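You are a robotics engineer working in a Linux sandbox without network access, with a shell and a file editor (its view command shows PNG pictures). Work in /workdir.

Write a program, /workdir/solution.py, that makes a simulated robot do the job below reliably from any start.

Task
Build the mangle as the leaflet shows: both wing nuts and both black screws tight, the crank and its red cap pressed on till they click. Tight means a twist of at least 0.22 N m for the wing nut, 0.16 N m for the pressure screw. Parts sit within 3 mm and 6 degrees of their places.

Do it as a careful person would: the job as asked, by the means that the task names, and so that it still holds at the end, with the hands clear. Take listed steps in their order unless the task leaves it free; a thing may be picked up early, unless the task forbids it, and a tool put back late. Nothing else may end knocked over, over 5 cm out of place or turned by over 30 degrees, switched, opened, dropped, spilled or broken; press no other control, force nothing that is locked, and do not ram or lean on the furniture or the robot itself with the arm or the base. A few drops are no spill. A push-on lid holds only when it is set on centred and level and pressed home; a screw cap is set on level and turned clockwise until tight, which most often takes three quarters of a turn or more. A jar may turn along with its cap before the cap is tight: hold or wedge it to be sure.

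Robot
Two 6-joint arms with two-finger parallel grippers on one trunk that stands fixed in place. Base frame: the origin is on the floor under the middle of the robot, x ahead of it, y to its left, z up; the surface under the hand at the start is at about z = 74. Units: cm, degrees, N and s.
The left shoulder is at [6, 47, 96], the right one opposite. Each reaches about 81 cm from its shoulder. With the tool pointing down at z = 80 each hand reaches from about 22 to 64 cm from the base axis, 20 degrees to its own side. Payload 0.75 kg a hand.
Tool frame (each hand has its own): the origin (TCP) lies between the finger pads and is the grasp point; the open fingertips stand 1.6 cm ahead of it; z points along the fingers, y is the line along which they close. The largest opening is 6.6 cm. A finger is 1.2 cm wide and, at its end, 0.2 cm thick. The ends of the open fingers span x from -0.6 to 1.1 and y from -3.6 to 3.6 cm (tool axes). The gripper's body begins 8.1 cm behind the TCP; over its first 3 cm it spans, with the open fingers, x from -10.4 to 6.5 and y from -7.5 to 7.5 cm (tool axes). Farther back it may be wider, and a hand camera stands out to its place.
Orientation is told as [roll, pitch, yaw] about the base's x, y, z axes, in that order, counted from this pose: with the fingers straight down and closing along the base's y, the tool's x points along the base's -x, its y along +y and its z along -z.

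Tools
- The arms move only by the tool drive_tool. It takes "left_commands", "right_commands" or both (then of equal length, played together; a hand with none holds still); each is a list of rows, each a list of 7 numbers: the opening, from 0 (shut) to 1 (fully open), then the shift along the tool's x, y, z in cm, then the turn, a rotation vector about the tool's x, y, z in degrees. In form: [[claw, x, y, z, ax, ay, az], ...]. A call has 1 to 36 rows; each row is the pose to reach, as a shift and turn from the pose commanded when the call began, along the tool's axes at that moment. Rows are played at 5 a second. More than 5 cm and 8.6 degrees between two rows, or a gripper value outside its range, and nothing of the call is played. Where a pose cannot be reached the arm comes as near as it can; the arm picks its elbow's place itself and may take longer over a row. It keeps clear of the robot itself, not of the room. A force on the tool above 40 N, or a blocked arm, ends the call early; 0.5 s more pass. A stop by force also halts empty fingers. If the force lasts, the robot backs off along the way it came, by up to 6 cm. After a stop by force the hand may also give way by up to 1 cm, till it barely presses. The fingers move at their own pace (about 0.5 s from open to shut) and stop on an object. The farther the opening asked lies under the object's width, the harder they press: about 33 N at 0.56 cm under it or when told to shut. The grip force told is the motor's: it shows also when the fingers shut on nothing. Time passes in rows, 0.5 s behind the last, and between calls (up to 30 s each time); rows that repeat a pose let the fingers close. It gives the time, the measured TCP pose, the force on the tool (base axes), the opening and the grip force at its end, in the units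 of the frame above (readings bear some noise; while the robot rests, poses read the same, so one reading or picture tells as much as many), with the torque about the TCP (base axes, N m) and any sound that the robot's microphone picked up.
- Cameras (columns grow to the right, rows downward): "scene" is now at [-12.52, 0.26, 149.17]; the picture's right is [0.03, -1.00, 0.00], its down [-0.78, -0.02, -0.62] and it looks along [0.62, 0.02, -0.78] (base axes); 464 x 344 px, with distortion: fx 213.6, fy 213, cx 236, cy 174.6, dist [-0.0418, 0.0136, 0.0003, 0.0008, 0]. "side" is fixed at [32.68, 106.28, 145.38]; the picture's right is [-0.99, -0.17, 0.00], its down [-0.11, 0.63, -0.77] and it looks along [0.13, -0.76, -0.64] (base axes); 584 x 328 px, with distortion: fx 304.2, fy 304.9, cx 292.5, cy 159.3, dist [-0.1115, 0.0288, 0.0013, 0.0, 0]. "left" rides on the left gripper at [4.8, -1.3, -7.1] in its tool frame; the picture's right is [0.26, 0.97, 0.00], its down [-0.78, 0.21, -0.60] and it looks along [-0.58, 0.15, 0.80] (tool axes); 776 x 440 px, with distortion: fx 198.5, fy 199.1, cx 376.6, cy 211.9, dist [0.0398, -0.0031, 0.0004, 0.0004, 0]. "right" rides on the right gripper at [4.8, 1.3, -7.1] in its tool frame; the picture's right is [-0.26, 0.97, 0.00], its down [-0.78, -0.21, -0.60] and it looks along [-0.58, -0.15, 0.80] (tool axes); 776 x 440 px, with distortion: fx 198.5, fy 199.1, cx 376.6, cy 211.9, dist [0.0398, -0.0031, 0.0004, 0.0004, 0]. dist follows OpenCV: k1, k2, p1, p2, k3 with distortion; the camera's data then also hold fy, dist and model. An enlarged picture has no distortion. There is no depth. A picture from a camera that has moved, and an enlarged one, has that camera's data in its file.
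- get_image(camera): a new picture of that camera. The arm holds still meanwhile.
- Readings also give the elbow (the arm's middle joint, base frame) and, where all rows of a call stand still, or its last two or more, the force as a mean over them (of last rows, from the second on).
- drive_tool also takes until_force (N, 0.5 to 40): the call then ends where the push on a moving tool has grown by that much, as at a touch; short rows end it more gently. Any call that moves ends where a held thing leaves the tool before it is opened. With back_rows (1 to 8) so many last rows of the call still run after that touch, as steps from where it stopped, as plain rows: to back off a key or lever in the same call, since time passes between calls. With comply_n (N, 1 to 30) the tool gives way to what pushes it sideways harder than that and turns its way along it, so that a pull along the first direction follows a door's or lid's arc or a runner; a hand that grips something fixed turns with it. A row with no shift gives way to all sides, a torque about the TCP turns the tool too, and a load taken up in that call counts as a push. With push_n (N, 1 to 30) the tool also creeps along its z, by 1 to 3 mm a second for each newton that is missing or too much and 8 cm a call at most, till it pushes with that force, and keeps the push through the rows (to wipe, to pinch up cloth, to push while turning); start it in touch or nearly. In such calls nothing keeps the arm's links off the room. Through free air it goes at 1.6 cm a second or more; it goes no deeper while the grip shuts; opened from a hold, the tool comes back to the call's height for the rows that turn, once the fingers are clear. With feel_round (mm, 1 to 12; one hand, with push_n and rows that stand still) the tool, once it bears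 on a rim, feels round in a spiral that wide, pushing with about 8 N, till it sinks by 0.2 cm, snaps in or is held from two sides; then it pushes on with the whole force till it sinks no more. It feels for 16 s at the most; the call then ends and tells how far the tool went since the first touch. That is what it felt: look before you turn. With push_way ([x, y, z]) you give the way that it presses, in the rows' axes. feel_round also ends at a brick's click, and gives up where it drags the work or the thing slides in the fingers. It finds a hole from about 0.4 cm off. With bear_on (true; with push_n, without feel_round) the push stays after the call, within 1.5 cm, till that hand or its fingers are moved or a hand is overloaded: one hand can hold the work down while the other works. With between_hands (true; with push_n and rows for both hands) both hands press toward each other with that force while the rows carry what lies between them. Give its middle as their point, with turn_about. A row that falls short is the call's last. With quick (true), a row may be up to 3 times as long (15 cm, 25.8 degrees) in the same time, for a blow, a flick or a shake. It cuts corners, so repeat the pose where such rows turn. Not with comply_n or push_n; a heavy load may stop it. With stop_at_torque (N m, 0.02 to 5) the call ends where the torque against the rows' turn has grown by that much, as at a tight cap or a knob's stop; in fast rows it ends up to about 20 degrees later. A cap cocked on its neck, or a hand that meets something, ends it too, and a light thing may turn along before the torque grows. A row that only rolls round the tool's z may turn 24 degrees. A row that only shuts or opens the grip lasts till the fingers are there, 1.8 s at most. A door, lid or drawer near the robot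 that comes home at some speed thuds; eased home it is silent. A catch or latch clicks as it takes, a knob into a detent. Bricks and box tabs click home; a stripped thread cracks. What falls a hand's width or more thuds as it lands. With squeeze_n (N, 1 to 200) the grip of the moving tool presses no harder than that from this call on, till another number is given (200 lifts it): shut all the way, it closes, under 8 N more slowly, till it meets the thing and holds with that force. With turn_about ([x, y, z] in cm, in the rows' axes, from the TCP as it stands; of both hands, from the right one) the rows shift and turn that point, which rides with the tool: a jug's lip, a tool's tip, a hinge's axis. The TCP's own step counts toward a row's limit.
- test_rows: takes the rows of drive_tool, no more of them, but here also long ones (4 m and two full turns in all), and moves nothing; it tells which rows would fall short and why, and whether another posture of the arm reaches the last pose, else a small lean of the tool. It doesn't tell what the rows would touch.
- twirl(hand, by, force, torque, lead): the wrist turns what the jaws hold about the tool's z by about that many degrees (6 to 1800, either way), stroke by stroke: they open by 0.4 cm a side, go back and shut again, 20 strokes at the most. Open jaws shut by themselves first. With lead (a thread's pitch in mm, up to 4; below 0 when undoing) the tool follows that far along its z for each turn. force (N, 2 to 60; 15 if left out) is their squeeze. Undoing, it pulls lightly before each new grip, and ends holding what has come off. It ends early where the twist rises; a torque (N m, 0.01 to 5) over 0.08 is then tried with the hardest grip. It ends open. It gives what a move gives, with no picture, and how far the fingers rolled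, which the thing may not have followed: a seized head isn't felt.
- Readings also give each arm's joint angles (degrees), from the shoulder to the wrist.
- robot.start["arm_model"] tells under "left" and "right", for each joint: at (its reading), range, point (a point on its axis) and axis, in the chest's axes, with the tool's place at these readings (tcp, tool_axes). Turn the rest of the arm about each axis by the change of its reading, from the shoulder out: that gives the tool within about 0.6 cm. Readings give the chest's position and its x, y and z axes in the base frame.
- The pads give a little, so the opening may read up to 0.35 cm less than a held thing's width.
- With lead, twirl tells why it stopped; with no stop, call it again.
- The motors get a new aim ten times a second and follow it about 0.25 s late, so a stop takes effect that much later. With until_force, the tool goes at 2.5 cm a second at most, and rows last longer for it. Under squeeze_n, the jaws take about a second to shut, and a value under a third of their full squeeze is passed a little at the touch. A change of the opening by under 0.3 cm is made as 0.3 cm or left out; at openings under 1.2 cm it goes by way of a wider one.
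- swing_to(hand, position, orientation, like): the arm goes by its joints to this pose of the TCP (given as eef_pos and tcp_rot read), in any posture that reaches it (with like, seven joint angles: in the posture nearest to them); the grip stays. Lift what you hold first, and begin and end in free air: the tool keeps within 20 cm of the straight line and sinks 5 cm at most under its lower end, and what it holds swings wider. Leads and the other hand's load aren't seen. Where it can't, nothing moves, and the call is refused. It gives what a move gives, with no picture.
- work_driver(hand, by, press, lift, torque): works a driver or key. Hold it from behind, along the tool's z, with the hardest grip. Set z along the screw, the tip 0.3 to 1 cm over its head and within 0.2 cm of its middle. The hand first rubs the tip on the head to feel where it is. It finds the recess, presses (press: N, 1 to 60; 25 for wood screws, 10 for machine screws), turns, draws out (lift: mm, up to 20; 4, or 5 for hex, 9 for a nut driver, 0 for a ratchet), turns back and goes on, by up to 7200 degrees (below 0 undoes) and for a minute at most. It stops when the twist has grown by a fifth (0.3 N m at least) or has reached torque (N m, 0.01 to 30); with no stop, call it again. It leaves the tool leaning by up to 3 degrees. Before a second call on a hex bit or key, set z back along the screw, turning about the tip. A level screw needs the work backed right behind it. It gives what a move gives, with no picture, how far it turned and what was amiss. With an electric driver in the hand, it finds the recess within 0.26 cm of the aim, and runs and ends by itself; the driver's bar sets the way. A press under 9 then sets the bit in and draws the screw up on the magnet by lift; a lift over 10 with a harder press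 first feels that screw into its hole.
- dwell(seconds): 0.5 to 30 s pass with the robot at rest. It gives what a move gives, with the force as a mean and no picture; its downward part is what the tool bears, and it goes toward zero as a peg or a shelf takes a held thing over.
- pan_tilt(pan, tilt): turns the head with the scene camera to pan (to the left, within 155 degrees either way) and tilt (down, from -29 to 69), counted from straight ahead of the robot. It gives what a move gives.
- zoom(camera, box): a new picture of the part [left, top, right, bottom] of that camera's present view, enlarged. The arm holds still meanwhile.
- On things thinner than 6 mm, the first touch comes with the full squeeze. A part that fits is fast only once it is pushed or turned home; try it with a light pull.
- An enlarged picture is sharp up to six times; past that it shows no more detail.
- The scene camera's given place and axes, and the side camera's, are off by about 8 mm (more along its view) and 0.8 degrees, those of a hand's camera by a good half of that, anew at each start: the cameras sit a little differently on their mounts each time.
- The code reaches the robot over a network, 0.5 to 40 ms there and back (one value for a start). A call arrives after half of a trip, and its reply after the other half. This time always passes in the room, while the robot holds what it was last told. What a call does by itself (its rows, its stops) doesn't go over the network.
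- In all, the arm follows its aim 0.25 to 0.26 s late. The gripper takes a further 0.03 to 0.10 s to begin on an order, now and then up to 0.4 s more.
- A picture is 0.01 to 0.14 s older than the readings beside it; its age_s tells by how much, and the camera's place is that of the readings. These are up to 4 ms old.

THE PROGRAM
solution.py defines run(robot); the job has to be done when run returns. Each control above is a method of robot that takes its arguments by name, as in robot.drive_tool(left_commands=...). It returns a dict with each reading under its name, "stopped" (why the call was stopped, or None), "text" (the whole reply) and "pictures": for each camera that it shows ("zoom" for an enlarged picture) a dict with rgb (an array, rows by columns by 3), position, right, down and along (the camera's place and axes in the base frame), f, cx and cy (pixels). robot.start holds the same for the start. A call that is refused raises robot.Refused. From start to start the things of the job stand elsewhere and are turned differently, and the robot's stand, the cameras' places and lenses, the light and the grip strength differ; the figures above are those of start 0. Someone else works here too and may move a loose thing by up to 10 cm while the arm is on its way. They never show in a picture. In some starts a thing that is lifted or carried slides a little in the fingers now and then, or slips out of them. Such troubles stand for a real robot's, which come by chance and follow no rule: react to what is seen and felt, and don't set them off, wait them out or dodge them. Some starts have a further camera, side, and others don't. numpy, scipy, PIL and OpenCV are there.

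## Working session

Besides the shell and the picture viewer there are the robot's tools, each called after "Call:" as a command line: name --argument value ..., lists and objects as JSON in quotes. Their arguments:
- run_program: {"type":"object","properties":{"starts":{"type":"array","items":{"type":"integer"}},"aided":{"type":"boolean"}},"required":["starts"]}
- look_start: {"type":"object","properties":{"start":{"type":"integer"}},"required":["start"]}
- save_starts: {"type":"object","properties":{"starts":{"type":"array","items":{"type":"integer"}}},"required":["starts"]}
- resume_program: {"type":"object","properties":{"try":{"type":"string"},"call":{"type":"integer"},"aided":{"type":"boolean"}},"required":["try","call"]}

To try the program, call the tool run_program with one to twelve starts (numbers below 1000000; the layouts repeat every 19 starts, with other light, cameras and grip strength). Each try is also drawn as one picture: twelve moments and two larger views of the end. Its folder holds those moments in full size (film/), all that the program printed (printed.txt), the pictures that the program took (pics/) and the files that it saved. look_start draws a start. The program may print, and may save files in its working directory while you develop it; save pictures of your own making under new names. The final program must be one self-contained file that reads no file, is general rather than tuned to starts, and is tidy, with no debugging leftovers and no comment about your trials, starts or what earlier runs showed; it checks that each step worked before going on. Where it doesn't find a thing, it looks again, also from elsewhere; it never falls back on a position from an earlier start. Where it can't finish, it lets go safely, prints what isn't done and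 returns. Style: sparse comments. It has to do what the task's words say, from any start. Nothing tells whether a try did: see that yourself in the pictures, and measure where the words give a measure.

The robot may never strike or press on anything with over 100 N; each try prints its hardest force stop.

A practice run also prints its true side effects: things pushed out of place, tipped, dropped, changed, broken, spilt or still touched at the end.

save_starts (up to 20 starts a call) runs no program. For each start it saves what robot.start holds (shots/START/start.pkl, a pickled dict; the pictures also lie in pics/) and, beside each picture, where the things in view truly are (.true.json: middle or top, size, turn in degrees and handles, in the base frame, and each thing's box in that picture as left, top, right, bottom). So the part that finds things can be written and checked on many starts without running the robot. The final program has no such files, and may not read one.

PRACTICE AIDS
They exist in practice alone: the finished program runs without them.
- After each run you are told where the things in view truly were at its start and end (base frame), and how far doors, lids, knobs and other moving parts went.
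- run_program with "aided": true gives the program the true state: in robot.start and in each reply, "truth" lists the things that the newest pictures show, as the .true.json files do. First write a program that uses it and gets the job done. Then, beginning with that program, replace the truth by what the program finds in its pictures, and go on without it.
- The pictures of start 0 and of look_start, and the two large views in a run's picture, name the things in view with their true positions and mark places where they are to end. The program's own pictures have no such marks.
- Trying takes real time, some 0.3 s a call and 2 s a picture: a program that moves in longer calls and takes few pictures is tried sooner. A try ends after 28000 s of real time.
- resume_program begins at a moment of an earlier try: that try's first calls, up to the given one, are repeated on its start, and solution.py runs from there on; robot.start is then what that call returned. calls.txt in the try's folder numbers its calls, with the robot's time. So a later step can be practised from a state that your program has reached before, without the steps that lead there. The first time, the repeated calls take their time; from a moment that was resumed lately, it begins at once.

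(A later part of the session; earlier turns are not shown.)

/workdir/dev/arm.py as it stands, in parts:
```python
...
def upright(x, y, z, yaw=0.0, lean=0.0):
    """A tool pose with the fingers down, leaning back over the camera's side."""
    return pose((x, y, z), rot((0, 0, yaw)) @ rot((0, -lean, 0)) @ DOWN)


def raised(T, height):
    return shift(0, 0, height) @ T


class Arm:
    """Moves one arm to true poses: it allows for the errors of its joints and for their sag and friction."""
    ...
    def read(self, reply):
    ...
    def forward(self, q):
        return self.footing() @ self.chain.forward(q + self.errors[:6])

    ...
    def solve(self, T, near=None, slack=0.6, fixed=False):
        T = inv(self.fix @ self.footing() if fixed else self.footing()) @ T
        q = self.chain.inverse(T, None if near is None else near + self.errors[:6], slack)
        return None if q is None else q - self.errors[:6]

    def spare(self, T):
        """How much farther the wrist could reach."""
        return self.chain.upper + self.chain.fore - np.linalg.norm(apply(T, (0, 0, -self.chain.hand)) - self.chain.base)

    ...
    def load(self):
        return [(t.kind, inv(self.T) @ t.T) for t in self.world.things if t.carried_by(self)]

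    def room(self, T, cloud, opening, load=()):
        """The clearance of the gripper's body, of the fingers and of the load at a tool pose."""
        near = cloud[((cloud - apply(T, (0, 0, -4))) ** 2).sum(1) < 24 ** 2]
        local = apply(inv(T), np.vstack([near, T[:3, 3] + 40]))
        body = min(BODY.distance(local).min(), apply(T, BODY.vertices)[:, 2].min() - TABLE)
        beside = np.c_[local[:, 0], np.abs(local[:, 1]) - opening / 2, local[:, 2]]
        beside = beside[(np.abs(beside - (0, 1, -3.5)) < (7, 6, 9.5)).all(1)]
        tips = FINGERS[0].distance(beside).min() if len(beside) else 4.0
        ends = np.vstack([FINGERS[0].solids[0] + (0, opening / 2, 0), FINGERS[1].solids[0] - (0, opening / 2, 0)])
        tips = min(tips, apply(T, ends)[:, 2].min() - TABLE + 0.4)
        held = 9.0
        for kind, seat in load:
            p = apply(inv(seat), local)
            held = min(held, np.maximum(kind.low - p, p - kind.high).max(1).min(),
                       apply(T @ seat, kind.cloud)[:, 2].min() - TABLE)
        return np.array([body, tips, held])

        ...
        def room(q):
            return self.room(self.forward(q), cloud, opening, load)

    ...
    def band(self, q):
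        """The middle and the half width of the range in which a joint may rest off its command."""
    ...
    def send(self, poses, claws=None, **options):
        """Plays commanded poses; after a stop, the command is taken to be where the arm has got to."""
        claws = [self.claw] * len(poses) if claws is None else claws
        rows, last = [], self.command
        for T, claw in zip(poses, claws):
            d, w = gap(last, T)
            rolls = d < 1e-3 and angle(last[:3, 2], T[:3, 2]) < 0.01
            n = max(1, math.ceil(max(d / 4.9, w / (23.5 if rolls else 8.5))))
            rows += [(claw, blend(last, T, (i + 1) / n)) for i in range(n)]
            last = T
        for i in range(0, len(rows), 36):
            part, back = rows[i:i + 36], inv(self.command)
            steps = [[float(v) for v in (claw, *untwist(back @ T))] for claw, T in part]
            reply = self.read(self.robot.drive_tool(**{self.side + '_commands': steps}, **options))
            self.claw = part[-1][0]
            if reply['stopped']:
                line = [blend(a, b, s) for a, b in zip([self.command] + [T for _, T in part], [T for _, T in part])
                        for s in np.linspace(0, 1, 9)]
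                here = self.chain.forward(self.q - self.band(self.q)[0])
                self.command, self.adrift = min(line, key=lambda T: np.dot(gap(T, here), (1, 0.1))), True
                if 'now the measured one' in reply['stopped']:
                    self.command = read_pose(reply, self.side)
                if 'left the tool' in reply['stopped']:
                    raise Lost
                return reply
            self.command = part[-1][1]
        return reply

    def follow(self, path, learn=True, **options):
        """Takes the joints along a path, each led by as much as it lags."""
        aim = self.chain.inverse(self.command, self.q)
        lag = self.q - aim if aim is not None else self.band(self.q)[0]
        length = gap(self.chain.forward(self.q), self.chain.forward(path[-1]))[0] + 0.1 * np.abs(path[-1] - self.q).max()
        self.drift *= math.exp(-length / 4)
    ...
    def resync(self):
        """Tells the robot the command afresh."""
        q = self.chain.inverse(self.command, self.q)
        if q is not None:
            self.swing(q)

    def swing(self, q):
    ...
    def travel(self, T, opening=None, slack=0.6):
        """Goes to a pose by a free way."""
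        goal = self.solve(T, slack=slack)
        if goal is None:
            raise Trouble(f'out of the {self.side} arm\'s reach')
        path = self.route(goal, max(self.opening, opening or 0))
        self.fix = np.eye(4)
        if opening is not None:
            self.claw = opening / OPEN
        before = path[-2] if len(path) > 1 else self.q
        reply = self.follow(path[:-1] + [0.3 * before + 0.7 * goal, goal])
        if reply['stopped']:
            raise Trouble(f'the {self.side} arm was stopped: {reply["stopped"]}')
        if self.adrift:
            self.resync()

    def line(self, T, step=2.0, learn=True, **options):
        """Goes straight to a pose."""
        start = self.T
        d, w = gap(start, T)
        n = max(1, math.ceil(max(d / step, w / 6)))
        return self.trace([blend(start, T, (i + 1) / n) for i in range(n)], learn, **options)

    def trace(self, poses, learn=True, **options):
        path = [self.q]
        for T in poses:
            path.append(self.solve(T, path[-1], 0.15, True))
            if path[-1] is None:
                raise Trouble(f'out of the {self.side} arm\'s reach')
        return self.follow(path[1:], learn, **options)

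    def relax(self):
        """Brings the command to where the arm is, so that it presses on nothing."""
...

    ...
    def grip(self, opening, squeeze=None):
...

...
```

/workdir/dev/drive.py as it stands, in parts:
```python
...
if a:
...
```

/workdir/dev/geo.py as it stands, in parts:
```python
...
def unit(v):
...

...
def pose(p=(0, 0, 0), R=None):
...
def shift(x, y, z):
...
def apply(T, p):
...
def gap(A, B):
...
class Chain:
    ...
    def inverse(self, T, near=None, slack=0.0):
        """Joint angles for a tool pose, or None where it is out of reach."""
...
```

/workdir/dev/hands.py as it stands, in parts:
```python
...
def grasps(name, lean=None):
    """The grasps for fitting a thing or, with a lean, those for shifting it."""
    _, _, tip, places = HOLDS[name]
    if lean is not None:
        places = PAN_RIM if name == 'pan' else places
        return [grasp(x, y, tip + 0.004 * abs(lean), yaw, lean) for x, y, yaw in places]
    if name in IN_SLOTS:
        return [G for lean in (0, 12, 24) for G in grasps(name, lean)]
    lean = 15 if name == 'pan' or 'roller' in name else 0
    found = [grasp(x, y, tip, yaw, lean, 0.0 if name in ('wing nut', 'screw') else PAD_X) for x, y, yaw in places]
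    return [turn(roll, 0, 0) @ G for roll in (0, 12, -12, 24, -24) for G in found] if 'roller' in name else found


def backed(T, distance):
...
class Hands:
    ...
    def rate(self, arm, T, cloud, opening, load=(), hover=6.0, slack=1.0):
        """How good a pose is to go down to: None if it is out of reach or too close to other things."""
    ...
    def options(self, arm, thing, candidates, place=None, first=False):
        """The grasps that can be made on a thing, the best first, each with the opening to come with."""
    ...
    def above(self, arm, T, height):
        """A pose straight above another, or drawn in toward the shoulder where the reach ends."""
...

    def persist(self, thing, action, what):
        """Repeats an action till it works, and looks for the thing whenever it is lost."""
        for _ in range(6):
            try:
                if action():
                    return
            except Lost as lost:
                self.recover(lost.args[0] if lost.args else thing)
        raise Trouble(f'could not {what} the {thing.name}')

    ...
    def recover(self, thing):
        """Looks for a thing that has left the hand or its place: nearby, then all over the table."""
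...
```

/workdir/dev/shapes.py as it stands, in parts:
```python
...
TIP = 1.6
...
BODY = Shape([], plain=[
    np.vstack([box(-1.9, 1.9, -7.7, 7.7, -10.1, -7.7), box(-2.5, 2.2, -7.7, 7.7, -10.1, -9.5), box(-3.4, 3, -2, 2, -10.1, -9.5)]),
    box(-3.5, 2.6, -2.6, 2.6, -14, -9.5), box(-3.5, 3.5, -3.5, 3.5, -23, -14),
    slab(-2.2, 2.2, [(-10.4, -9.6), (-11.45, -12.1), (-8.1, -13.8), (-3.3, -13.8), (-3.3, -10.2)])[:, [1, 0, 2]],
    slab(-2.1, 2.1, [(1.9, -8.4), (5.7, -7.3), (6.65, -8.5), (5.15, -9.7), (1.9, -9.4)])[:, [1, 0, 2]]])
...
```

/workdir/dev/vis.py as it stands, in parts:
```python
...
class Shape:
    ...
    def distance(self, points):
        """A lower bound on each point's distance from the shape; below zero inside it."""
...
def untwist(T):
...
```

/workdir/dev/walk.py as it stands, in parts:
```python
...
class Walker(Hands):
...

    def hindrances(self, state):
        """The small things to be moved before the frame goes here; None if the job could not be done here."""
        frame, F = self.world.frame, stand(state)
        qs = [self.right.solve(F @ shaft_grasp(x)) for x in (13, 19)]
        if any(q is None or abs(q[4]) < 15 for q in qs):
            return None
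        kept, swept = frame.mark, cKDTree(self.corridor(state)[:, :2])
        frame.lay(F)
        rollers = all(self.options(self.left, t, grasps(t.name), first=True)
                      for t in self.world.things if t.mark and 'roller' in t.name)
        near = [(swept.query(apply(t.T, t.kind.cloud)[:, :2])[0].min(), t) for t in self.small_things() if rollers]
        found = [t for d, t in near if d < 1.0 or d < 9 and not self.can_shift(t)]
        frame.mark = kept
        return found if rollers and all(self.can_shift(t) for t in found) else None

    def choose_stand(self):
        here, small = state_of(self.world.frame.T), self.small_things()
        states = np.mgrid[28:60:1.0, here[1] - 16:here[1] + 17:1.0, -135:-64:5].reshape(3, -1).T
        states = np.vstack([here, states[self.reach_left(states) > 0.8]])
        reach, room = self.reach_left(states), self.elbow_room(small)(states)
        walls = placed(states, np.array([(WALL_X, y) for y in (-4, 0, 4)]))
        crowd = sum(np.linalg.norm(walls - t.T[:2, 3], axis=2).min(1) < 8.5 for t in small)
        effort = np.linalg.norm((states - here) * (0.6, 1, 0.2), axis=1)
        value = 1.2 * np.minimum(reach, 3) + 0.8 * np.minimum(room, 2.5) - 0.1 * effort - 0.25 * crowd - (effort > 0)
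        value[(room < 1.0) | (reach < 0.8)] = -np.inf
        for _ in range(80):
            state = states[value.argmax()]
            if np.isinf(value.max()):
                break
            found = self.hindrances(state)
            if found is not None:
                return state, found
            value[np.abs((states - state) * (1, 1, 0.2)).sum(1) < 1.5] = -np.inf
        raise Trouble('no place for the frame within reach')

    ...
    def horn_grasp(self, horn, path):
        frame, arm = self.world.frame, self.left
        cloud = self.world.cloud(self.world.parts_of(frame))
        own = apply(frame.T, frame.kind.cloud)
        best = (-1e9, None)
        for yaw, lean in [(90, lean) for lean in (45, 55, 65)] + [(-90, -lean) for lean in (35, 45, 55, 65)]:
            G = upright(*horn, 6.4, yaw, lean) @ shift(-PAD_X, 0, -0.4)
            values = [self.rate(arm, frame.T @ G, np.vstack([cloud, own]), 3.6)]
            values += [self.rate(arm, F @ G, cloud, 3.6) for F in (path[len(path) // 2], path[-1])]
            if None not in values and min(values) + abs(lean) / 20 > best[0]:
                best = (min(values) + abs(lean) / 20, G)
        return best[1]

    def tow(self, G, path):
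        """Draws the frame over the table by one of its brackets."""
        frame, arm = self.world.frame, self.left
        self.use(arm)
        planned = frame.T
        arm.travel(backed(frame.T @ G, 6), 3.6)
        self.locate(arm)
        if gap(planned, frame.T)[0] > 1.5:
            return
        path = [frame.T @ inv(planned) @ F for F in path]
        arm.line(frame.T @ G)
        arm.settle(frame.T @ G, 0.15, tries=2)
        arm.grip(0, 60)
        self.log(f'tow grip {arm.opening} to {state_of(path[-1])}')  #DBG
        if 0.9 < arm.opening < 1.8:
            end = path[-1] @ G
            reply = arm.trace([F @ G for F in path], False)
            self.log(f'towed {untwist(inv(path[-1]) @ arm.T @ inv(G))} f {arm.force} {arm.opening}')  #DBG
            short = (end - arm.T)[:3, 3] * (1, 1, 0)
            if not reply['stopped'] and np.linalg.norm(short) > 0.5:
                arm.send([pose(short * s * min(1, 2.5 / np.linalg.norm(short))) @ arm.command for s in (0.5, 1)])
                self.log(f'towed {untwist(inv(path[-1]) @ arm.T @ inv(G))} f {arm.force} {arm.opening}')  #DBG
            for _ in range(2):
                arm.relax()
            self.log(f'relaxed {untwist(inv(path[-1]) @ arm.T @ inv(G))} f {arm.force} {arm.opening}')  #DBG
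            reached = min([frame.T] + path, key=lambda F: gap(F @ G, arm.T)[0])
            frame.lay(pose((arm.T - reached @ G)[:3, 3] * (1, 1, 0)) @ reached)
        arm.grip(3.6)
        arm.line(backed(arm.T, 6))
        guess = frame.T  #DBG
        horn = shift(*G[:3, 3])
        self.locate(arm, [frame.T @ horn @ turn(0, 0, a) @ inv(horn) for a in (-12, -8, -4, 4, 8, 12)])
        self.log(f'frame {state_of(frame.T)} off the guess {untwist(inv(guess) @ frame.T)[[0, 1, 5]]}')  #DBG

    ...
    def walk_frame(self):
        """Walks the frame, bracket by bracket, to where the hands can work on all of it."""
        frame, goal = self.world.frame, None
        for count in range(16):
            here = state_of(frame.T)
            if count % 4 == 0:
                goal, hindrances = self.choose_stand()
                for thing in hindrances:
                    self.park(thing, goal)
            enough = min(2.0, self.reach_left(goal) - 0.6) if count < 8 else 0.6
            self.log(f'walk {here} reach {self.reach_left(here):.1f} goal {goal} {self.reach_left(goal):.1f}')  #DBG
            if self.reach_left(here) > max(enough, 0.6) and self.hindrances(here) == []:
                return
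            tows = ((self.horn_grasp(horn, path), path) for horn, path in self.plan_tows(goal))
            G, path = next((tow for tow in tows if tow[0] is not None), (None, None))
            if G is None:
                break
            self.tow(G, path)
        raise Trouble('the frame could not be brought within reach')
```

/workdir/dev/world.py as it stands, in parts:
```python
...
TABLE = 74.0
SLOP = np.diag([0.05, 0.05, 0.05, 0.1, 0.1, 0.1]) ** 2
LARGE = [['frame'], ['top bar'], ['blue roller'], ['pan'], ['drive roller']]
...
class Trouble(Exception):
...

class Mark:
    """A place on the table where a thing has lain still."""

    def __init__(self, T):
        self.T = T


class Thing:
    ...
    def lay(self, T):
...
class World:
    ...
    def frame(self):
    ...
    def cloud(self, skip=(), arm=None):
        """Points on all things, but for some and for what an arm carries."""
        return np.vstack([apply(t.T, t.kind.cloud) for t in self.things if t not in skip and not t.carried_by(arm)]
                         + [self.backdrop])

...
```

View /workdir/runs/029_start0/film.png

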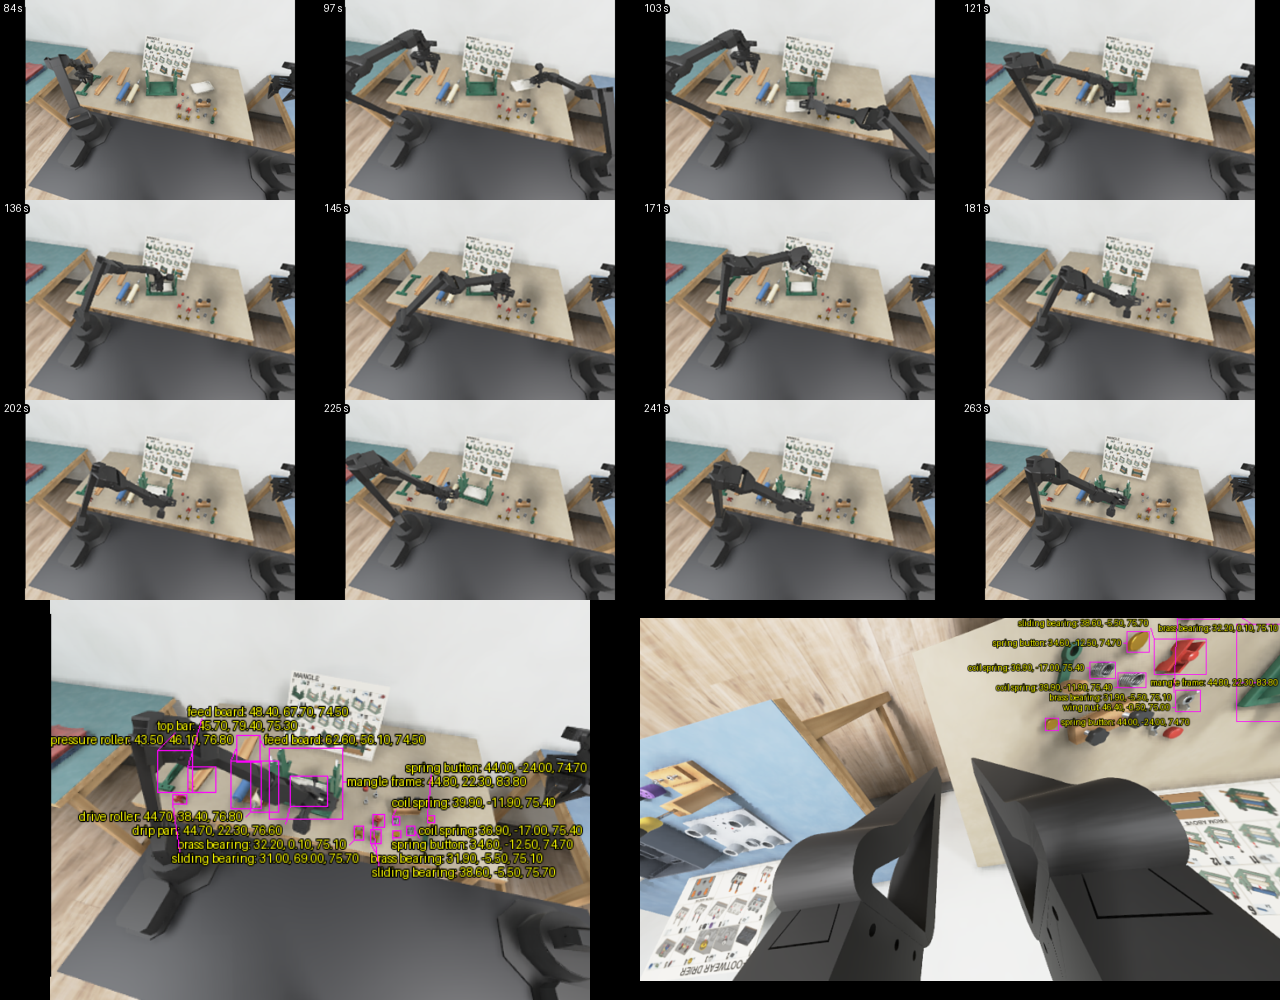

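```bash
cd /workdir; cat > solution.py <<'E'
import sys; sys.path.insert(0,'/workdir/dev')
from arm import *
import re
def run(robot):
    o=open('probe.txt','w')
    W=World(); A=Arm(robot,'left',W); R=Arm(robot,'right',W)
    R.swing(R.solve(upright(15,-78,108,-70)))
    A.swing(A.solve(upright(45,25,95,0,20)))
    first=True
    for yaw,lean in ((0,0),(180,0),(0,45),(180,-45),(0,80)):
      for z in (80,95):
        out=[]
        for y in (-5,5,15,25,35):
            xs=np.arange(45,0,-1.5)
            P=[upright(x,y,z,yaw,lean) for x in xs]
            P=[T for T in P if A.chain.inverse(T,slack=1) is not None]
            if not P: out.append('-'); continue
            rows=[[1.0,*map(float,untwist(inv(A.command)@T))] for T in P]
            try: r=robot.test_rows(left_commands=rows)
            except robot.Refused as e: out.append('R'); print(e); continue
            if first: print(r); first=False
            m=re.search(r'row (\d+): ([^;]*)',r['text'])
            out.append(f"y{y}:x{P[int(m[1])-1][0,3]:.0f}({P[0][0,3]:.0f}) {m[2][-12:]}" if m else f'y{y}:ok{P[-1][0,3]:.0f}')
            o.write(f'{yaw} {lean} {z} {y} {r["text"]}\n')
        print(yaw,lean,z,out)
E
```

```text
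(no output)
```

Call:
run_program --starts '[0]'

```text
start 0: the program ran to its end; ended at 5 s after 52 calls; force stops 0; side effects: none; picture: runs/030_start0/film.png
truly, at the start (base frame, cm): mangle frame middle [55.0, 18.3, 83.8], turned -76.0 degrees; drip pan middle [63.8, -14.0, 75.0], turned -63.0 degrees; drive roller middle [44.7, 38.4, 76.8], turned -92.0 degrees; pressure roller middle [43.5, 46.1, 76.8], turned -92.0 degrees; top bar middle [35.6, 16.8, 75.3], turned -96.0 degrees; brass bearing middle [32.2, 0.1, 75.1], turned -85.0 degrees; sliding bearing middle [40.4, 1.4, 75.7], turned -98.0 degrees; coil spring middle [39.9, -11.9, 75.4], turned -96.0 degrees; spring button middle [34.6, -12.5, 74.7], turned -92.0 degrees; feed board middle [62.6, 56.1, 74.5], turned 6.0 degrees; brass bearing middle [31.9, -5.5, 75.1], turned -104.0 degrees; sliding bearing middle [38.6, -5.5, 75.7], turned -114.0 degrees; coil spring middle [36.9, -17.0, 75.4], turned -90.0 degrees; spring button middle [44.0, -24.0, 74.7], turned -64.0 degrees; feed board middle [48.4, 67.7, 74.5], turned -2.0 degrees; wing nut middle [46.4, -0.5, 75.0], turned -2.0 degrees
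truly, at the end (base frame, cm): mangle frame middle [55.0, 18.3, 83.8], turned -76.0 degrees; drip pan middle [63.8, -14.0, 75.0], turned -63.0 degrees; drive roller middle [44.7, 38.4, 76.8], turned -92.0 degrees; pressure roller middle [43.5, 46.1, 76.8], turned -92.0 degrees; top bar middle [35.6, 16.8, 75.3], turned -96.0 degrees; brass bearing middle [32.2, 0.1, 75.1], turned -85.0 degrees; sliding bearing middle [40.4, 1.4, 75.7], turned -98.0 degrees; coil spring middle [39.9, -11.9, 75.4], turned -96.0 degrees; spring button middle [34.6, -12.5, 74.7], turned -92.0 degrees; feed board middle [62.6, 56.1, 74.5], turned 6.0 degrees; brass bearing middle [31.9, -5.5, 75.1], turned -104.0 degrees; sliding bearing middle [38.6, -5.5, 75.7], turned -114.0 degrees; coil spring middle [36.9, -17.0, 75.4], turned -90.0 degrees; spring button middle [44.0, -24.0, 74.7], turned -64.0 degrees; feed board middle [48.4, 67.7, 74.5], turned -2.0 degrees; wing nut middle [46.4, -0.5, 75.0], turned -2.0 degrees
{'stopped': None, 'text': "left hand would fall short: row 12, 13, 14, 15, 16, 17, 18, 19, 20, 21, 22, 23 (row 12: the arm would meet the robot's body; short by 1.7 cm and 0.0 degrees; no clear posture reaches the last pose from here)", 'left hand would fall short': "row 12, 13, 14, 15, 16, 17, 18, 19, 20, 21, 22, 23 (row 12: the arm would meet the robot's body; short by 1.7 cm and 0.0 degrees; no clear posture reaches the last pose from here)", 'pictures': {}}
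0 0 80 ["y-5:x18(34) robot's body", "y5:x18(45) robot's body", "y15:x18(45) robot's body", "y25:x18(45) robot's body", "y35:x18(45) robot's body"]
0 0 95 ['y-5:ok2', 'y5:ok2', 'y15:ok2', 'y25:ok2', 'y35:ok2']
180 0 80 ['y-5:x34(34) he shoulder)', 'y5:x45(45) he shoulder)', 'y15:x45(45) he shoulder)', 'y25:x45(45) he shoulder)', 'y35:x45(45) he shoulder)']
180 0 95 ['y-5:x27(27) he shoulder)', 'y5:x44(44) he shoulder)', 'y15:x45(45) he shoulder)', 'y25:x45(45) he shoulder)', 'y35:x45(45) he shoulder)']
0 45 80 ["y-5:x27(45) robot's body", "y5:x27(45) robot's body", "y15:x27(45) robot's body", "y25:x27(45) robot's body", "y35:x8(45) robot's body"]
0 45 95 ['y-5:ok2', 'y5:ok2', 'y15:ok2', 'y25:ok2', "y35:x10(45) robot's body"]
180 -45 80 ['y-5:x45(45) he shoulder)', 'y5:x45(45) he shoulder)', 'y15:x45(45) he shoulder)', 'y25:x45(45) he shoulder)', 'y35:x45(45) he shoulder)']
180 -45 95 ['y-5:x45(45) he shoulder)', 'y5:x45(45) he shoulder)', 'y15:x45(45) he shoulder)', 'y25:x45(45) he shoulder)', 'y35:x45(45) he shoulder)']
0 80 80 ["y-5:x39(39) robot's body", "y5:x39(45) robot's body", "y15:x39(45) robot's body", "y25:x4(4) robot's body", 'y35:x40(40) he shoulder)']
0 80 95 ["y-5:x2(45) robot's body", 'y5:ok2', 'y15:ok2', 'y25:ok2', "y35:x21(45) robot's body"]
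```

```bash
cd /workdir; cat > solution.py <<'E'
import sys; sys.path.insert(0,'/workdir/dev')
from arm import *
import re
def run(robot):
    W=World(); A=Arm(robot,'left',W); R=Arm(robot,'right',W)
    R.swing(R.solve(upright(15,-78,108,-70)))
    A.swing(A.solve(upright(35,25,105,0,0)))
    def probe(P):
        P=[T for T in P if A.chain.inverse(T,slack=1) is not None]
        rows=[[1.0,*map(float,untwist(inv(A.command)@T))] for T in P]
        try: r=robot.test_rows(left_commands=rows)
        except robot.Refused as e: return 'R'
        m=re.search(r'row (\d+): ([^;]*); short by ([\d.]*)',r['text'])
        return f"{np.round(P[int(m[1])-1][:3,3],1)} {m[2][-8:]} {m[3]}" if m else 'ok'
    for y in (-5,20,75,90):
        print('down',probe([upright(8,y,z,-90 if y<47 else 90) for z in np.arange(100,76,-1.0)]), 'in',probe([upright(x,y,77) for x in np.arange(25,10,-.5)]))
    for y in (38,47,56):
        print('base',[probe([upright(x,y,z) for x in np.arange(40,10,-1.)]) for z in (77,86,95,104)])
    print('lean',[probe([upright(x,15,77,0,l) for x in np.arange(45,15,-1.)]) for l in (20,35,50)])
E
```

```text
(no output)
```

Call:
run_program --starts '[0,7]'

```text
start 0: the program ran to its end; ended at 5 s after 25 calls; force stops 0; side effects: none; picture: runs/031_start0/film.png
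truly, at the start (base frame, cm): mangle frame middle [55.0, 18.3, 83.8], turned -76.0 degrees; drip pan middle [63.8, -14.0, 75.0], turned -63.0 degrees; drive roller middle [44.7, 38.4, 76.8], turned -92.0 degrees; pressure roller middle [43.5, 46.1, 76.8], turned -92.0 degrees; top bar middle [35.6, 16.8, 75.3], turned -96.0 degrees; brass bearing middle [32.2, 0.1, 75.1], turned -85.0 degrees; sliding bearing middle [40.4, 1.4, 75.7], turned -98.0 degrees; coil spring middle [39.9, -11.9, 75.4], turned -96.0 degrees; spring button middle [34.6, -12.5, 74.7], turned -92.0 degrees; feed board middle [62.6, 56.1, 74.5], turned 6.0 degrees; brass bearing middle [31.9, -5.5, 75.1], turned -104.0 degrees; sliding bearing middle [38.6, -5.5, 75.7], turned -114.0 degrees; coil spring middle [36.9, -17.0, 75.4], turned -90.0 degrees; spring button middle [44.0, -24.0, 74.7], turned -64.0 degrees; feed board middle [48.4, 67.7, 74.5], turned -2.0 degrees; wing nut middle [46.4, -0.5, 75.0], turned -2.0 degrees
truly, at the end (base frame, cm): mangle frame middle [55.0, 18.3, 83.8], turned -76.0 degrees; drip pan middle [63.8, -14.0, 75.0], turned -63.0 degrees; drive roller middle [44.7, 38.4, 76.8], turned -92.0 degrees; pressure roller middle [43.5, 46.1, 76.8], turned -92.0 degrees; top bar middle [35.6, 16.8, 75.3], turned -96.0 degrees; brass bearing middle [32.2, 0.1, 75.1], turned -85.0 degrees; sliding bearing middle [40.4, 1.4, 75.7], turned -98.0 degrees; coil spring middle [39.9, -11.9, 75.4], turned -96.0 degrees; spring button middle [34.6, -12.5, 74.7], turned -92.0 degrees; feed board middle [62.6, 56.1, 74.5], turned 6.0 degrees; brass bearing middle [31.9, -5.5, 75.1], turned -104.0 degrees; sliding bearing middle [38.6, -5.5, 75.7], turned -114.0 degrees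; coil spring middle [36.9, -17.0, 75.4], turned -90.0 degrees; spring button middle [44.0, -24.0, 74.7], turned -64.0 degrees; feed board middle [48.4, 67.7, 74.5], turned -2.0 degrees; wing nut middle [46.4, -0.5, 75.0], turned -2.0 degrees
down [ 8. -5. 85.] t's body 0.4 in [20. -5. 77.] t's body 0.6
down [ 8. 20. 85.] t's body 0.4 in [20. 20. 77.] t's body 0.5
down ok in ok
down ok in ok
base ["[20. 38. 77.] t's body 0.6", "[17. 38. 86.] t's body 1.1", 'ok', 'ok']
base ["[23. 47. 77.] t's body 0.4", "[18. 47. 86.] t's body 0.6", "[12. 47. 95.] t's body 1.1", 'ok']
base ["[21. 56. 77.] t's body 0.8", "[18. 56. 86.] t's body 0.4", 'ok', 'ok']
lean ["[26. 15. 77.] t's body 0.8", "[27. 15. 77.] t's body 0.9", "[31. 15. 77.] t's body 0.8"]

start 7: the program ran to its end; ended at 4 s after 25 calls; force stops 0; side effects: none; picture: runs/031_start7/film.png
truly, at the start (base frame, cm): mangle frame middle [55.6, 11.3, 83.8], turned -84.0 degrees; drip pan middle [60.5, -25.6, 75.0], turned -69.0 degrees; drive roller middle [49.0, 30.0, 76.8], turned -87.0 degrees; pressure roller middle [47.2, 37.5, 76.8], turned -87.0 degrees; top bar middle [37.2, 9.9, 75.3], turned -98.0 degrees; brass bearing middle [30.8, -8.0, 75.1], turned -77.0 degrees; sliding bearing middle [37.1, -5.9, 75.7], turned -81.0 degrees; coil spring middle [41.3, -15.5, 75.4], turned -124.0 degrees; spring button middle [35.0, -22.1, 74.7], turned -85.0 degrees; feed board middle [42.8, 45.6, 74.5], turned 2.0 degrees; brass bearing middle [32.4, -13.3, 75.1], turned -98.0 degrees; sliding bearing middle [49.2, -4.6, 75.7], turned -92.0 degrees; coil spring middle [31.1, -23.0, 75.4], turned -106.0 degrees; spring button middle [31.9, -29.7, 74.7], turned -78.0 degrees; feed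 board middle [54.0, 59.1, 74.5], turned -18.0 degrees; wing nut middle [41.2, -10.9, 75.0], turned -10.0 degrees
truly, at the end (base frame, cm): mangle frame middle [55.6, 11.3, 83.8], turned -84.0 degrees; drip pan middle [60.5, -25.6, 75.0], turned -69.0 degrees; drive roller middle [49.0, 30.0, 76.8], turned -87.0 degrees; pressure roller middle [47.2, 37.5, 76.8], turned -87.0 degrees; top bar middle [37.2, 9.9, 75.3], turned -98.0 degrees; brass bearing middle [30.8, -8.0, 75.1], turned -77.0 degrees; sliding bearing middle [37.1, -5.9, 75.7], turned -81.0 degrees; coil spring middle [41.3, -15.5, 75.4], turned -124.0 degrees; spring button middle [35.0, -22.1, 74.7], turned -85.0 degrees; feed board middle [42.8, 45.6, 74.5], turned 2.0 degrees; brass bearing middle [32.4, -13.3, 75.1], turned -98.0 degrees; sliding bearing middle [49.2, -4.6, 75.7], turned -92.0 degrees; coil spring middle [31.1, -23.0, 75.4], turned -106.0 degrees; spring button middle [31.9, -29.7, 74.7], turned -78.0 degrees; feed board middle [54.0, 59.1, 74.5], turned -18.0 degrees; wing nut middle [41.2, -10.9, 75.0], turned -10.0 degrees
down [ 8. -5. 84.] t's body 1.3 in [20. -5. 77.] t's body 0.6
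down [ 8. 20. 84.] t's body 1.3 in [20. 20. 77.] t's body 0.5
down ok in ok
down ok in ok
base ["[20. 38. 77.] t's body 0.6", "[17. 38. 86.] t's body 1.1", 'ok', 'ok']
base ["[23. 47. 77.] t's body 0.4", "[18. 47. 86.] t's body 0.6", "[12. 47. 95.] t's body 1.1", 'ok']
base ["[21. 56. 77.] t's body 0.8", "[18. 56. 86.] t's body 0.4", 'ok', 'ok']
lean ["[26. 15. 77.] t's body 0.8", "[27. 15. 77.] t's body 0.8", "[31. 15. 77.] t's body 0.8"]
```

```bash
cd /workdir/dev
python - <<'E'
s=open('world.py').read()
s=s.replace('''class Mark:''','''class Bump(Exception):
    """An arm has been stopped on its way."""


class Mark:''')
s=s.replace('''SLOP = np.diag''','''DECK = np.array([(17.6, y, z) for y in range(-68, 69) for z in (78, 81, 83.8)]
                + [(6 + r * math.cos(a), k * 47 + r * math.sin(a), z) for k in (1, -1) for a in np.arange(-1.6, 1.7, 0.1)
                   for r, z in ((14.5, 78), (13, 83.8), (11, 87), (8, 91), (7, 95))])
SLOP = np.diag''')
s=s.replace("+ [self.backdrop])","+ [self.backdrop, DECK])")
open('world.py','w').write(s)
s=open('arm.py').read()
s=s.replace('''        body = min(BODY.distance(local).min(), apply(T, BODY.vertices)[:, 2].min() - TABLE)
''','''        corners = apply(T, np.vstack([BODY.vertices, (0, 0, TIP)]))
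        body = min(BODY.distance(local).min(), corners[:-1, 2].min() - TABLE, (corners - DECK[2])[:, ::2].max(1).min())
''')
s=s.replace('''                if 'left the tool' in reply['stopped']:
                    raise Lost
                return reply
            self.command = part[-1][1]
''','''                if 'left the tool' in reply['stopped']:
                    raise Lost
                if 'passed its limit' in reply['stopped'] or 'blocked' in reply['stopped']:
                    raise Bump
                return reply
            self.command = part[-1][1]
            if 'out of reach' in reply['text']:
                self.command, self.adrift = self.chain.forward(self.q - self.band(self.q)[0]), True
                self.resync()
                raise Bump
''')
s=s.replace('''        reply = self.follow(path[:-1] + [0.3 * before + 0.7 * goal, goal])
        if reply['stopped']:
            raise Trouble(f'the {self.side} arm was stopped: {reply["stopped"]}')
''','''        if self.follow(path[:-1] + [0.3 * before + 0.7 * goal, goal])['stopped']:
            raise Bump
''')
open('arm.py','w').write(s)
s=open('walk.py').read()
a=s.index("        if 0.9 < arm.opening < 1.8:"); b=s.index("        arm.grip(3.6)\n        arm.line(backed(arm.T, 6))")
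s=s[:a]+'''        if 0.9 < arm.opening < 1.8:
            end = path[-1] @ G
            with suppress(Bump):
                arm.trace([F @ G for F in path], False)
                for _ in range(3):
                    short = (end - arm.T)[:3, 3] * (1, 1, 0)
                    self.log(f'towed {short} f {arm.force} {arm.opening}')  #DBG
                    if np.linalg.norm(short) < 0.6 or np.linalg.norm(arm.force) > 28:
                        break
                    arm.send([pose(short * s * min(1.1, 2.0 / np.linalg.norm(short))) @ arm.command for s in (0.5, 1)])
            for _ in range(2):
                arm.relax()
            self.log(f'relaxed {(end - arm.T)[:3, 3]} f {arm.force} {arm.opening}')  #DBG
            reached = min([frame.T] + path, key=lambda F: gap(F @ G, arm.T)[0])
            frame.lay(pose((arm.T - reached @ G)[:3, 3] * (1, 1, 0)) @ reached)
'''+s[b:]
s=s.replace('''            values += [self.rate(arm, F @ G, cloud, 3.6) for F in (path[len(path) // 2], path[-1])]
''','''            values += [self.rate(arm, F @ G, cloud, 3.6) for F in (path[len(path) // 2], path[-1])]
            lead = pose(3 * unit(((path[-1] - frame.T) @ G)[:3, 3])) @ path[-1] @ G
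            values.append(None if arm.room(lead, DECK, 0)[0] < 0 or arm.spare(lead) < 0.3 else 99)
''')
s=s.replace('''            self.tow(G, path)
        raise''','''            try:
                self.tow(G, path)
            except Bump:
                self.back_off()
            except Lost:
                self.recover(frame)
        raise''')
open('walk.py','w').write(s)
s=open('hands.py').read()
s=s.replace('''            except Lost as lost:
                self.recover(lost.args[0] if lost.args else thing)
''','''            except Bump:
                self.back_off()
            except Lost as lost:
                self.recover(lost.args[0] if lost.args else thing)
''')
s=s.replace('''    def persist(self''','''    def back_off(self):
        """Draws the working hand back after a stop."""
        arm = self.busy or self.left
        self.log('back off')  #DBG
        with suppress(Bump, Lost, Trouble):
            if not arm.load() and arm.opening < 4:
                arm.grip(arm.opening + 1.0)
            arm.line(backed(arm.T, 3) if arm.solve(backed(arm.T, 3), slack=0.4) is not None else self.above(arm, arm.T, 3))

    def persist(self''')
open('hands.py','w').write(s)
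s=open('geo.py').read()
print(s[:400])
E
```

```text
import math
import time

import cv2
import numpy as np
from scipy import ndimage, optimize
from scipy.spatial import ConvexHull, cKDTree
from scipy.spatial.transform import Rotation

# ---------------------------------------------------------------- geometry

DOWN = np.diag([-1.0, 1.0, -1.0])
EX, EY, EZ = np.eye(3)


def unit(v):
    v = np.asarray(v, float)
    return v / np.linalg.norm(v)


def 
```

```bash
cd /workdir/dev; sed -i 's/^import time$/import time\nfrom contextlib import suppress/' geo.py; python drive.py 028 put_pan :put_rollers
```

```text
028_start0 84
```

Call:
resume_program --try "028_start0" --call 84

```text
start 0: the program ran to its end; ended at 391 s after 220 calls; force stops 0; side effects: none; picture: runs/032_start0/film.png
truly, at the start (base frame, cm): mangle frame middle [55.0, 18.3, 83.8], turned -76.0 degrees; drip pan middle [63.8, -14.0, 75.0], turned -63.0 degrees; drive roller middle [44.7, 38.4, 76.8], turned -92.0 degrees; pressure roller middle [43.5, 46.1, 76.8], turned -92.0 degrees; top bar middle [35.6, 16.8, 75.3], turned -96.0 degrees; brass bearing middle [32.2, 0.1, 75.1], turned -85.0 degrees; sliding bearing middle [40.4, 1.4, 75.7], turned -98.0 degrees; coil spring middle [39.9, -11.9, 75.4], turned -96.0 degrees; spring button middle [34.6, -12.5, 74.7], turned -92.0 degrees; feed board middle [62.6, 56.1, 74.5], turned 6.0 degrees; brass bearing middle [31.9, -5.5, 75.1], turned -104.0 degrees; sliding bearing middle [38.6, -5.5, 75.7], turned -114.0 degrees; coil spring middle [36.9, -17.0, 75.4], turned -90.0 degrees; spring button middle [44.0, -24.0, 74.7], turned -64.0 degrees; feed board middle [48.4, 67.7, 74.5], turned -2.0 degrees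; wing nut middle [46.4, -0.5, 75.0], turned -2.0 degrees
truly, at the end (base frame, cm): mangle frame middle [43.2, 21.1, 83.8], turned -101.0 degrees; drip pan middle [43.2, 21.2, 76.6], turned -101.0 degrees; drive roller middle [44.7, 38.4, 76.8], turned -92.0 degrees; pressure roller middle [43.5, 46.1, 76.8], turned -92.0 degrees; top bar middle [45.7, 79.4, 75.3], turned 0.0 degrees; brass bearing middle [32.2, 0.1, 75.1], turned -85.0 degrees; sliding bearing middle [30.8, 69.0, 75.7], turned 0.0 degrees; coil spring middle [39.9, -11.9, 75.4], turned -96.0 degrees; spring button middle [34.6, -12.5, 74.7], turned -92.0 degrees; feed board middle [62.6, 56.1, 74.5], turned 6.0 degrees; brass bearing middle [31.9, -5.5, 75.1], turned -104.0 degrees; sliding bearing middle [38.6, -5.5, 75.7], turned -114.0 degrees; coil spring middle [36.9, -17.0, 75.4], turned -90.0 degrees; spring button middle [44.0, -24.0, 74.7], turned -64.0 degrees; feed board middle [48.4, 67.7, 74.5], turned -2.0 degrees; wing nut middle [46.4, -0.5, 75.0], turned -2.0 degrees
raise Trouble('the frame could not be brought within reach')
world.Trouble: the frame could not be brought within reach

real 242
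```

```bash
cd /workdir/dev; ./lg 032 | grep -v "locate 0" | sed -n 5,75p
```

```text
[97 162s] walk [54.96 18.27 -75.81] reach -9.4 goal [42. 20.27 -100. ] 3.4
[102 176s] tow grip 1.4 to [48.41 16.54 -93.38]
[103 178s] towed [-2.84 -1.75 0. ] f [16.1 -4.6 -7.1] 1.4
[104 179s] towed [-2.2 -1.92 0. ] f [17.6 0.5 -7.6] 1.46
[105 180s] towed [-1.41 -2. 0. ] f [13.7 9.8 -8.5] 1.52
 [106] drive_tool stopped=stopped in row 2 (left hand): the arm was blocked; the commanded pose is now the measured one sound=None
[108 182s] relaxed [-1.4 -1.98 0.01] f [-1.6 2.4 -3.8] 1.58
[111 185s] frame [51.12 18.43 -94.96] off the guess [0.44 1.81 -4.31]
[111 185s] walk [51.12 18.43 -94.96] reach -4.6 goal [42. 20.27 -100. ] 3.4
[116 192s] tow grip 1.4 to [47.68 21.51 -90.25]
[117 193s] towed [-0.59 1.84 -0. ] f [15.4 -16. -8.4] 1.44
[118 194s] towed [0.36 1.1 -0. ] f [15. -20.1 -12.1] 1.48
[119 195s] towed [0.44 0.3 -0. ] f [4.8 -18.7 -6.1] 1.44
[121 197s] relaxed [0.44 0.33 -0.76] f [0.9 -1.8 -4. ] 1.44
[124 199s] frame [48.08 20.86 -92.36] off the guess [0.32 0.85 -2.11]
[124 199s] walk [48.08 20.86 -92.36] reach -1.2 goal [42. 20.27 -100. ] 3.4
[129 205s] tow grip 1.4 to [46.57 20.08 -86.49]
[130 207s] towed [-0.57 -0.71 -0. ] f [9.6 0.9 -3. ] 1.4
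[131 208s] towed [-0.1 -0.47 -0. ] f [8.8 2.2 -0.7] 1.4
[133 209s] relaxed [-0.09 -0.47 -0.01] f [-3.6 2.6 -0.3] 1.4
[136 211s] frame [46.89 20.69 -86.03] off the guess [-0.26 0.41 1.44]
[136 211s] walk [46.89 20.69 -86.03] reach -1.1 goal [42. 20.27 -100. ] 3.4
[140 222s] tow grip 1.4 to [42.1 20.9 -99.82]
[141 224s] towed [-1.45 -0.49 0. ] f [13.1 -8. -8.2] 1.4
[142 225s] towed [-0.76 -0.82 0. ] f [15.4 -3.1 -7.7] 1.44
[143 226s] towed [-0.3 -1.01 0. ] f [14.4 3.1 -7.3] 1.52
[146 228s] relaxed [-0.26 -1. 0.05] f [-1.1 2.9 -0.2] 1.56
[149 230s] frame [43.68 21.54 -101.91] off the guess [0.14 1.36 -2.09]
[149 230s] walk [43.68 21.54 -101.91] reach 3.2 goal [41. 20.54 -100. ] 4.3
[153 235s] tow grip 1.4 to [41.96 19.15 -100.42]
[154 237s] towed [-1.69 -2.43 -0. ] f [-6.3 22.2 13.8] 1.52
[155 238s] towed [-1.8 -2.16 0. ] f [-5. 29.5 16.4] 1.58
[157 240s] relaxed [-1.77 -2.21 0.12] f [0. 1.3 -0.1] 1.56
[160 242s] frame [43.66 21.45 -101.31] off the guess [-0.25 -0.37 0.65]
[160 242s] walk [43.66 21.45 -101.31] reach 3.2 goal [41. 20.54 -100. ] 4.3
[164 247s] tow grip 1.4 to [41.55 19.3 -101.32]
[165 249s] towed [-2.22 -1.99 -0. ] f [6.1 10.3 1.4] 1.44
[166 250s] towed [-2.2 -1.94 -0. ] f [9.9 16.9 5.6] 1.52
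 [167] drive_tool stopped=stopped in row 2 (left hand): the arm was blocked; the commanded pose is now the measured one sound=None
[169 252s] relaxed [-2.2 -1.91 -0.01] f [0.1 3.8 -5.7] 1.56
[172 254s] frame [43.62 21.43 -101.19] off the guess [-0.18 -0.18 0.13]
[172 254s] walk [43.62 21.43 -101.19] reach 3.2 goal [41. 20.54 -100. ] 4.3
[177 260s] tow grip 1.4 to [41.52 19.29 -101.22]
[178 262s] towed [-2.01 -2.01 0. ] f [4.2 10.8 1.7] 1.44
[179 263s] towed [-2.02 -1.96 0. ] f [7.7 17.9 3. ] 1.52
[180 264s] towed [-2.05 -1.83 0. ] f [10.6 24.6 5.9] 1.58
 [181] drive_tool stopped=stopped in row 2 (left hand): the arm was blocked; the commanded pose is now the measured one sound=None
[183 266s] relaxed [-1.97 -1.52 0.19] f [-0.7 2.2 -4.6] 1.56
[186 269s] frame [43.36 21.25 -99.84] off the guess [-0.4 -0.22 1.37]
[186 269s] walk [43.36 21.25 -99.84] reach 3.2 goal [41. 20.54 -100. ] 4.3
[191 274s] tow grip 1.4 to [41.26 19.08 -100.01]
[192 276s] towed [-2.1 -1.99 0. ] f [5.4 9.4 1.6] 1.44
[193 277s] towed [-2.1 -1.92 0. ] f [9.2 16.3 4.4] 1.52
 [194] drive_tool stopped=stopped in row 2 (left hand): the arm was blocked; the commanded pose is now the measured one sound=None
[196 280s] relaxed [-2.11 -1.91 0.15] f [-1.3 3.3 -4.4] 1.56
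[199 282s] frame [43.36 21.23 -99.81] off the guess [-0.22 -0.03 0.05]
[199 282s] walk [43.36 21.23 -99.81] reach 3.1 goal [42. 20.23 -100. ] 3.4
[204 288s] tow grip 1.4 to [42.2 20.33 -100.69]
[205 290s] towed [-1.09 -0.78 0. ] f [8.7 -0.5 -9.9] 1.4
[206 291s] towed [-0.83 -0.85 0. ] f [10.7 3.9 -10.9] 1.44
[207 292s] towed [-0.81 -0.82 0. ] f [10.7 8.9 -8. ] 1.48
[210 294s] relaxed [-0.77 -0.84 0.15] f [-0.1 1.8 -1.2] 1.52
[213 296s] frame [43.16 21.23 -100.82] off the guess [-0.02 0.27 -0.68]
[213 296s] walk [43.16 21.23 -100.82] reach 3.4 goal [42. 20.23 -100. ] 3.4
[217 301s] tow grip 1.4 to [42.12 20.17 -100.86]
[218 303s] towed [-1.12 -0.95 0. ] f [3.8 5.7 1.3] 1.4
[219 304s] towed [-1.08 -0.92 0. ] f [7.6 8.6 1.1] 1.44
[220 305s] towed [-1.05 -0.89 -0. ] f [10.3 12.8 2.4] 1.5
[223 307s] relaxed [-1.01 -0.87 0.02] f [0. 3. 0.2] 1.54
[226 310s] frame [43.17 21.25 -100.78] off the guess [-0.2 0. 0.05]
[226 310s] walk [43.17 21.25 -100.78] reach 3.4 goal [42. 20.23 -100. ] 3.4
```

```bash
cd /workdir/dev; python - <<'E'
s=open('walk.py').read()
s=s.replace('''            end = path[-1] @ G
            with suppress(Bump):
                arm.trace([F @ G for F in path], False)
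                for _ in range(3):
                    short = (end - arm.T)[:3, 3] * (1, 1, 0)
''','''            end = raised(path[-1] @ G, 0.4)
            with suppress(Bump):
                arm.trace([raised(F @ G, 0.9) for F in [frame.T] + path], False)
                for _ in range(3):
                    short = (end - arm.T)[:3, 3]
''')
s=s.replace('''            for _ in range(2):
                arm.relax()
''','''            arm.relax()
            arm.line(raised(arm.T, (frame.T @ G - arm.T)[2, 3]), learn=False)
''')
s=s.replace('''    def hindrances(self, state):''','''    def hindrances(self, state, margin=0.0):''')
s=s.replace('''        frame.lay(F)
        rollers = all(self.options(self.left, t, grasps(t.name), first=True)
                      for t in self.world.things if t.mark and 'roller' in t.name)
''','''        frame.lay(shift(0, margin, 0) @ F)
        rollers = all(self.options(self.left, t, grasps(t.name), first=True)
                      for t in self.world.things if t.mark and 'roller' in t.name)
        frame.lay(F)
''')
s=s.replace("found = self.hindrances(state)\n","found = self.hindrances(state, 0.0 if (state == here).all() else 1.0)\n")
s=s.replace('''        """Draws the frame over the table by one of its brackets."""''','''        """Draws the frame over the table by one of its brackets, taking some of its weight."""''')
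open('walk.py','w').write(s)
s=open('hands.py').read()
s=s.replace("for roll in (0, 12, -12, 24, -24) for G","for roll in (0, 12, -12, 24, -24, 34, -34) for G")
open('hands.py','w').write(s)
E
python drive.py 028 put_pan :put_rollers
```

```text
028_start0 84
```

Call:
resume_program --try "028_start0" --call 84

```text
start 0: the program ran to its end; ended at 240 s after 69 calls; force stops 0; side effects: none; picture: runs/033_start0/film.png
truly, at the start (base frame, cm): mangle frame middle [55.0, 18.3, 83.8], turned -76.0 degrees; drip pan middle [63.8, -14.0, 75.0], turned -63.0 degrees; drive roller middle [44.7, 38.4, 76.8], turned -92.0 degrees; pressure roller middle [43.5, 46.1, 76.8], turned -92.0 degrees; top bar middle [35.6, 16.8, 75.3], turned -96.0 degrees; brass bearing middle [32.2, 0.1, 75.1], turned -85.0 degrees; sliding bearing middle [40.4, 1.4, 75.7], turned -98.0 degrees; coil spring middle [39.9, -11.9, 75.4], turned -96.0 degrees; spring button middle [34.6, -12.5, 74.7], turned -92.0 degrees; feed board middle [62.6, 56.1, 74.5], turned 6.0 degrees; brass bearing middle [31.9, -5.5, 75.1], turned -104.0 degrees; sliding bearing middle [38.6, -5.5, 75.7], turned -114.0 degrees; coil spring middle [36.9, -17.0, 75.4], turned -90.0 degrees; spring button middle [44.0, -24.0, 74.7], turned -64.0 degrees; feed board middle [48.4, 67.7, 74.5], turned -2.0 degrees; wing nut middle [46.4, -0.5, 75.0], turned -2.0 degrees
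truly, at the end (base frame, cm): mangle frame middle [38.5, 20.8, 83.8], turned -90.0 degrees; drip pan middle [38.6, 20.7, 76.6], turned -90.0 degrees; drive roller middle [44.7, 38.4, 76.8], turned -92.0 degrees; pressure roller middle [43.5, 46.1, 76.8], turned -92.0 degrees; top bar middle [45.7, 79.4, 75.3], turned 0.0 degrees; brass bearing middle [40.2, 2.8, 75.1], turned -83.0 degrees; sliding bearing middle [30.8, 69.0, 75.7], turned 0.0 degrees; coil spring middle [39.9, -11.9, 75.4], turned -96.0 degrees; spring button middle [34.6, -12.5, 74.7], turned -92.0 degrees; feed board middle [62.6, 56.1, 74.5], turned 6.0 degrees; brass bearing middle [31.9, -5.5, 75.1], turned -104.0 degrees; sliding bearing middle [38.6, -5.5, 75.7], turned -114.0 degrees; coil spring middle [36.9, -17.0, 75.4], turned -90.0 degrees; spring button middle [44.0, -24.0, 74.7], turned -64.0 degrees; feed board middle [48.4, 67.7, 74.5], turned -2.0 degrees; wing nut middle [46.4, -0.5, 75.0], turned -2.0 degrees
45, in plan_shift
    raise Trouble(f'no way to move the {thing.name}')
world.Trouble: no way to move the brass bearing

real 89
```

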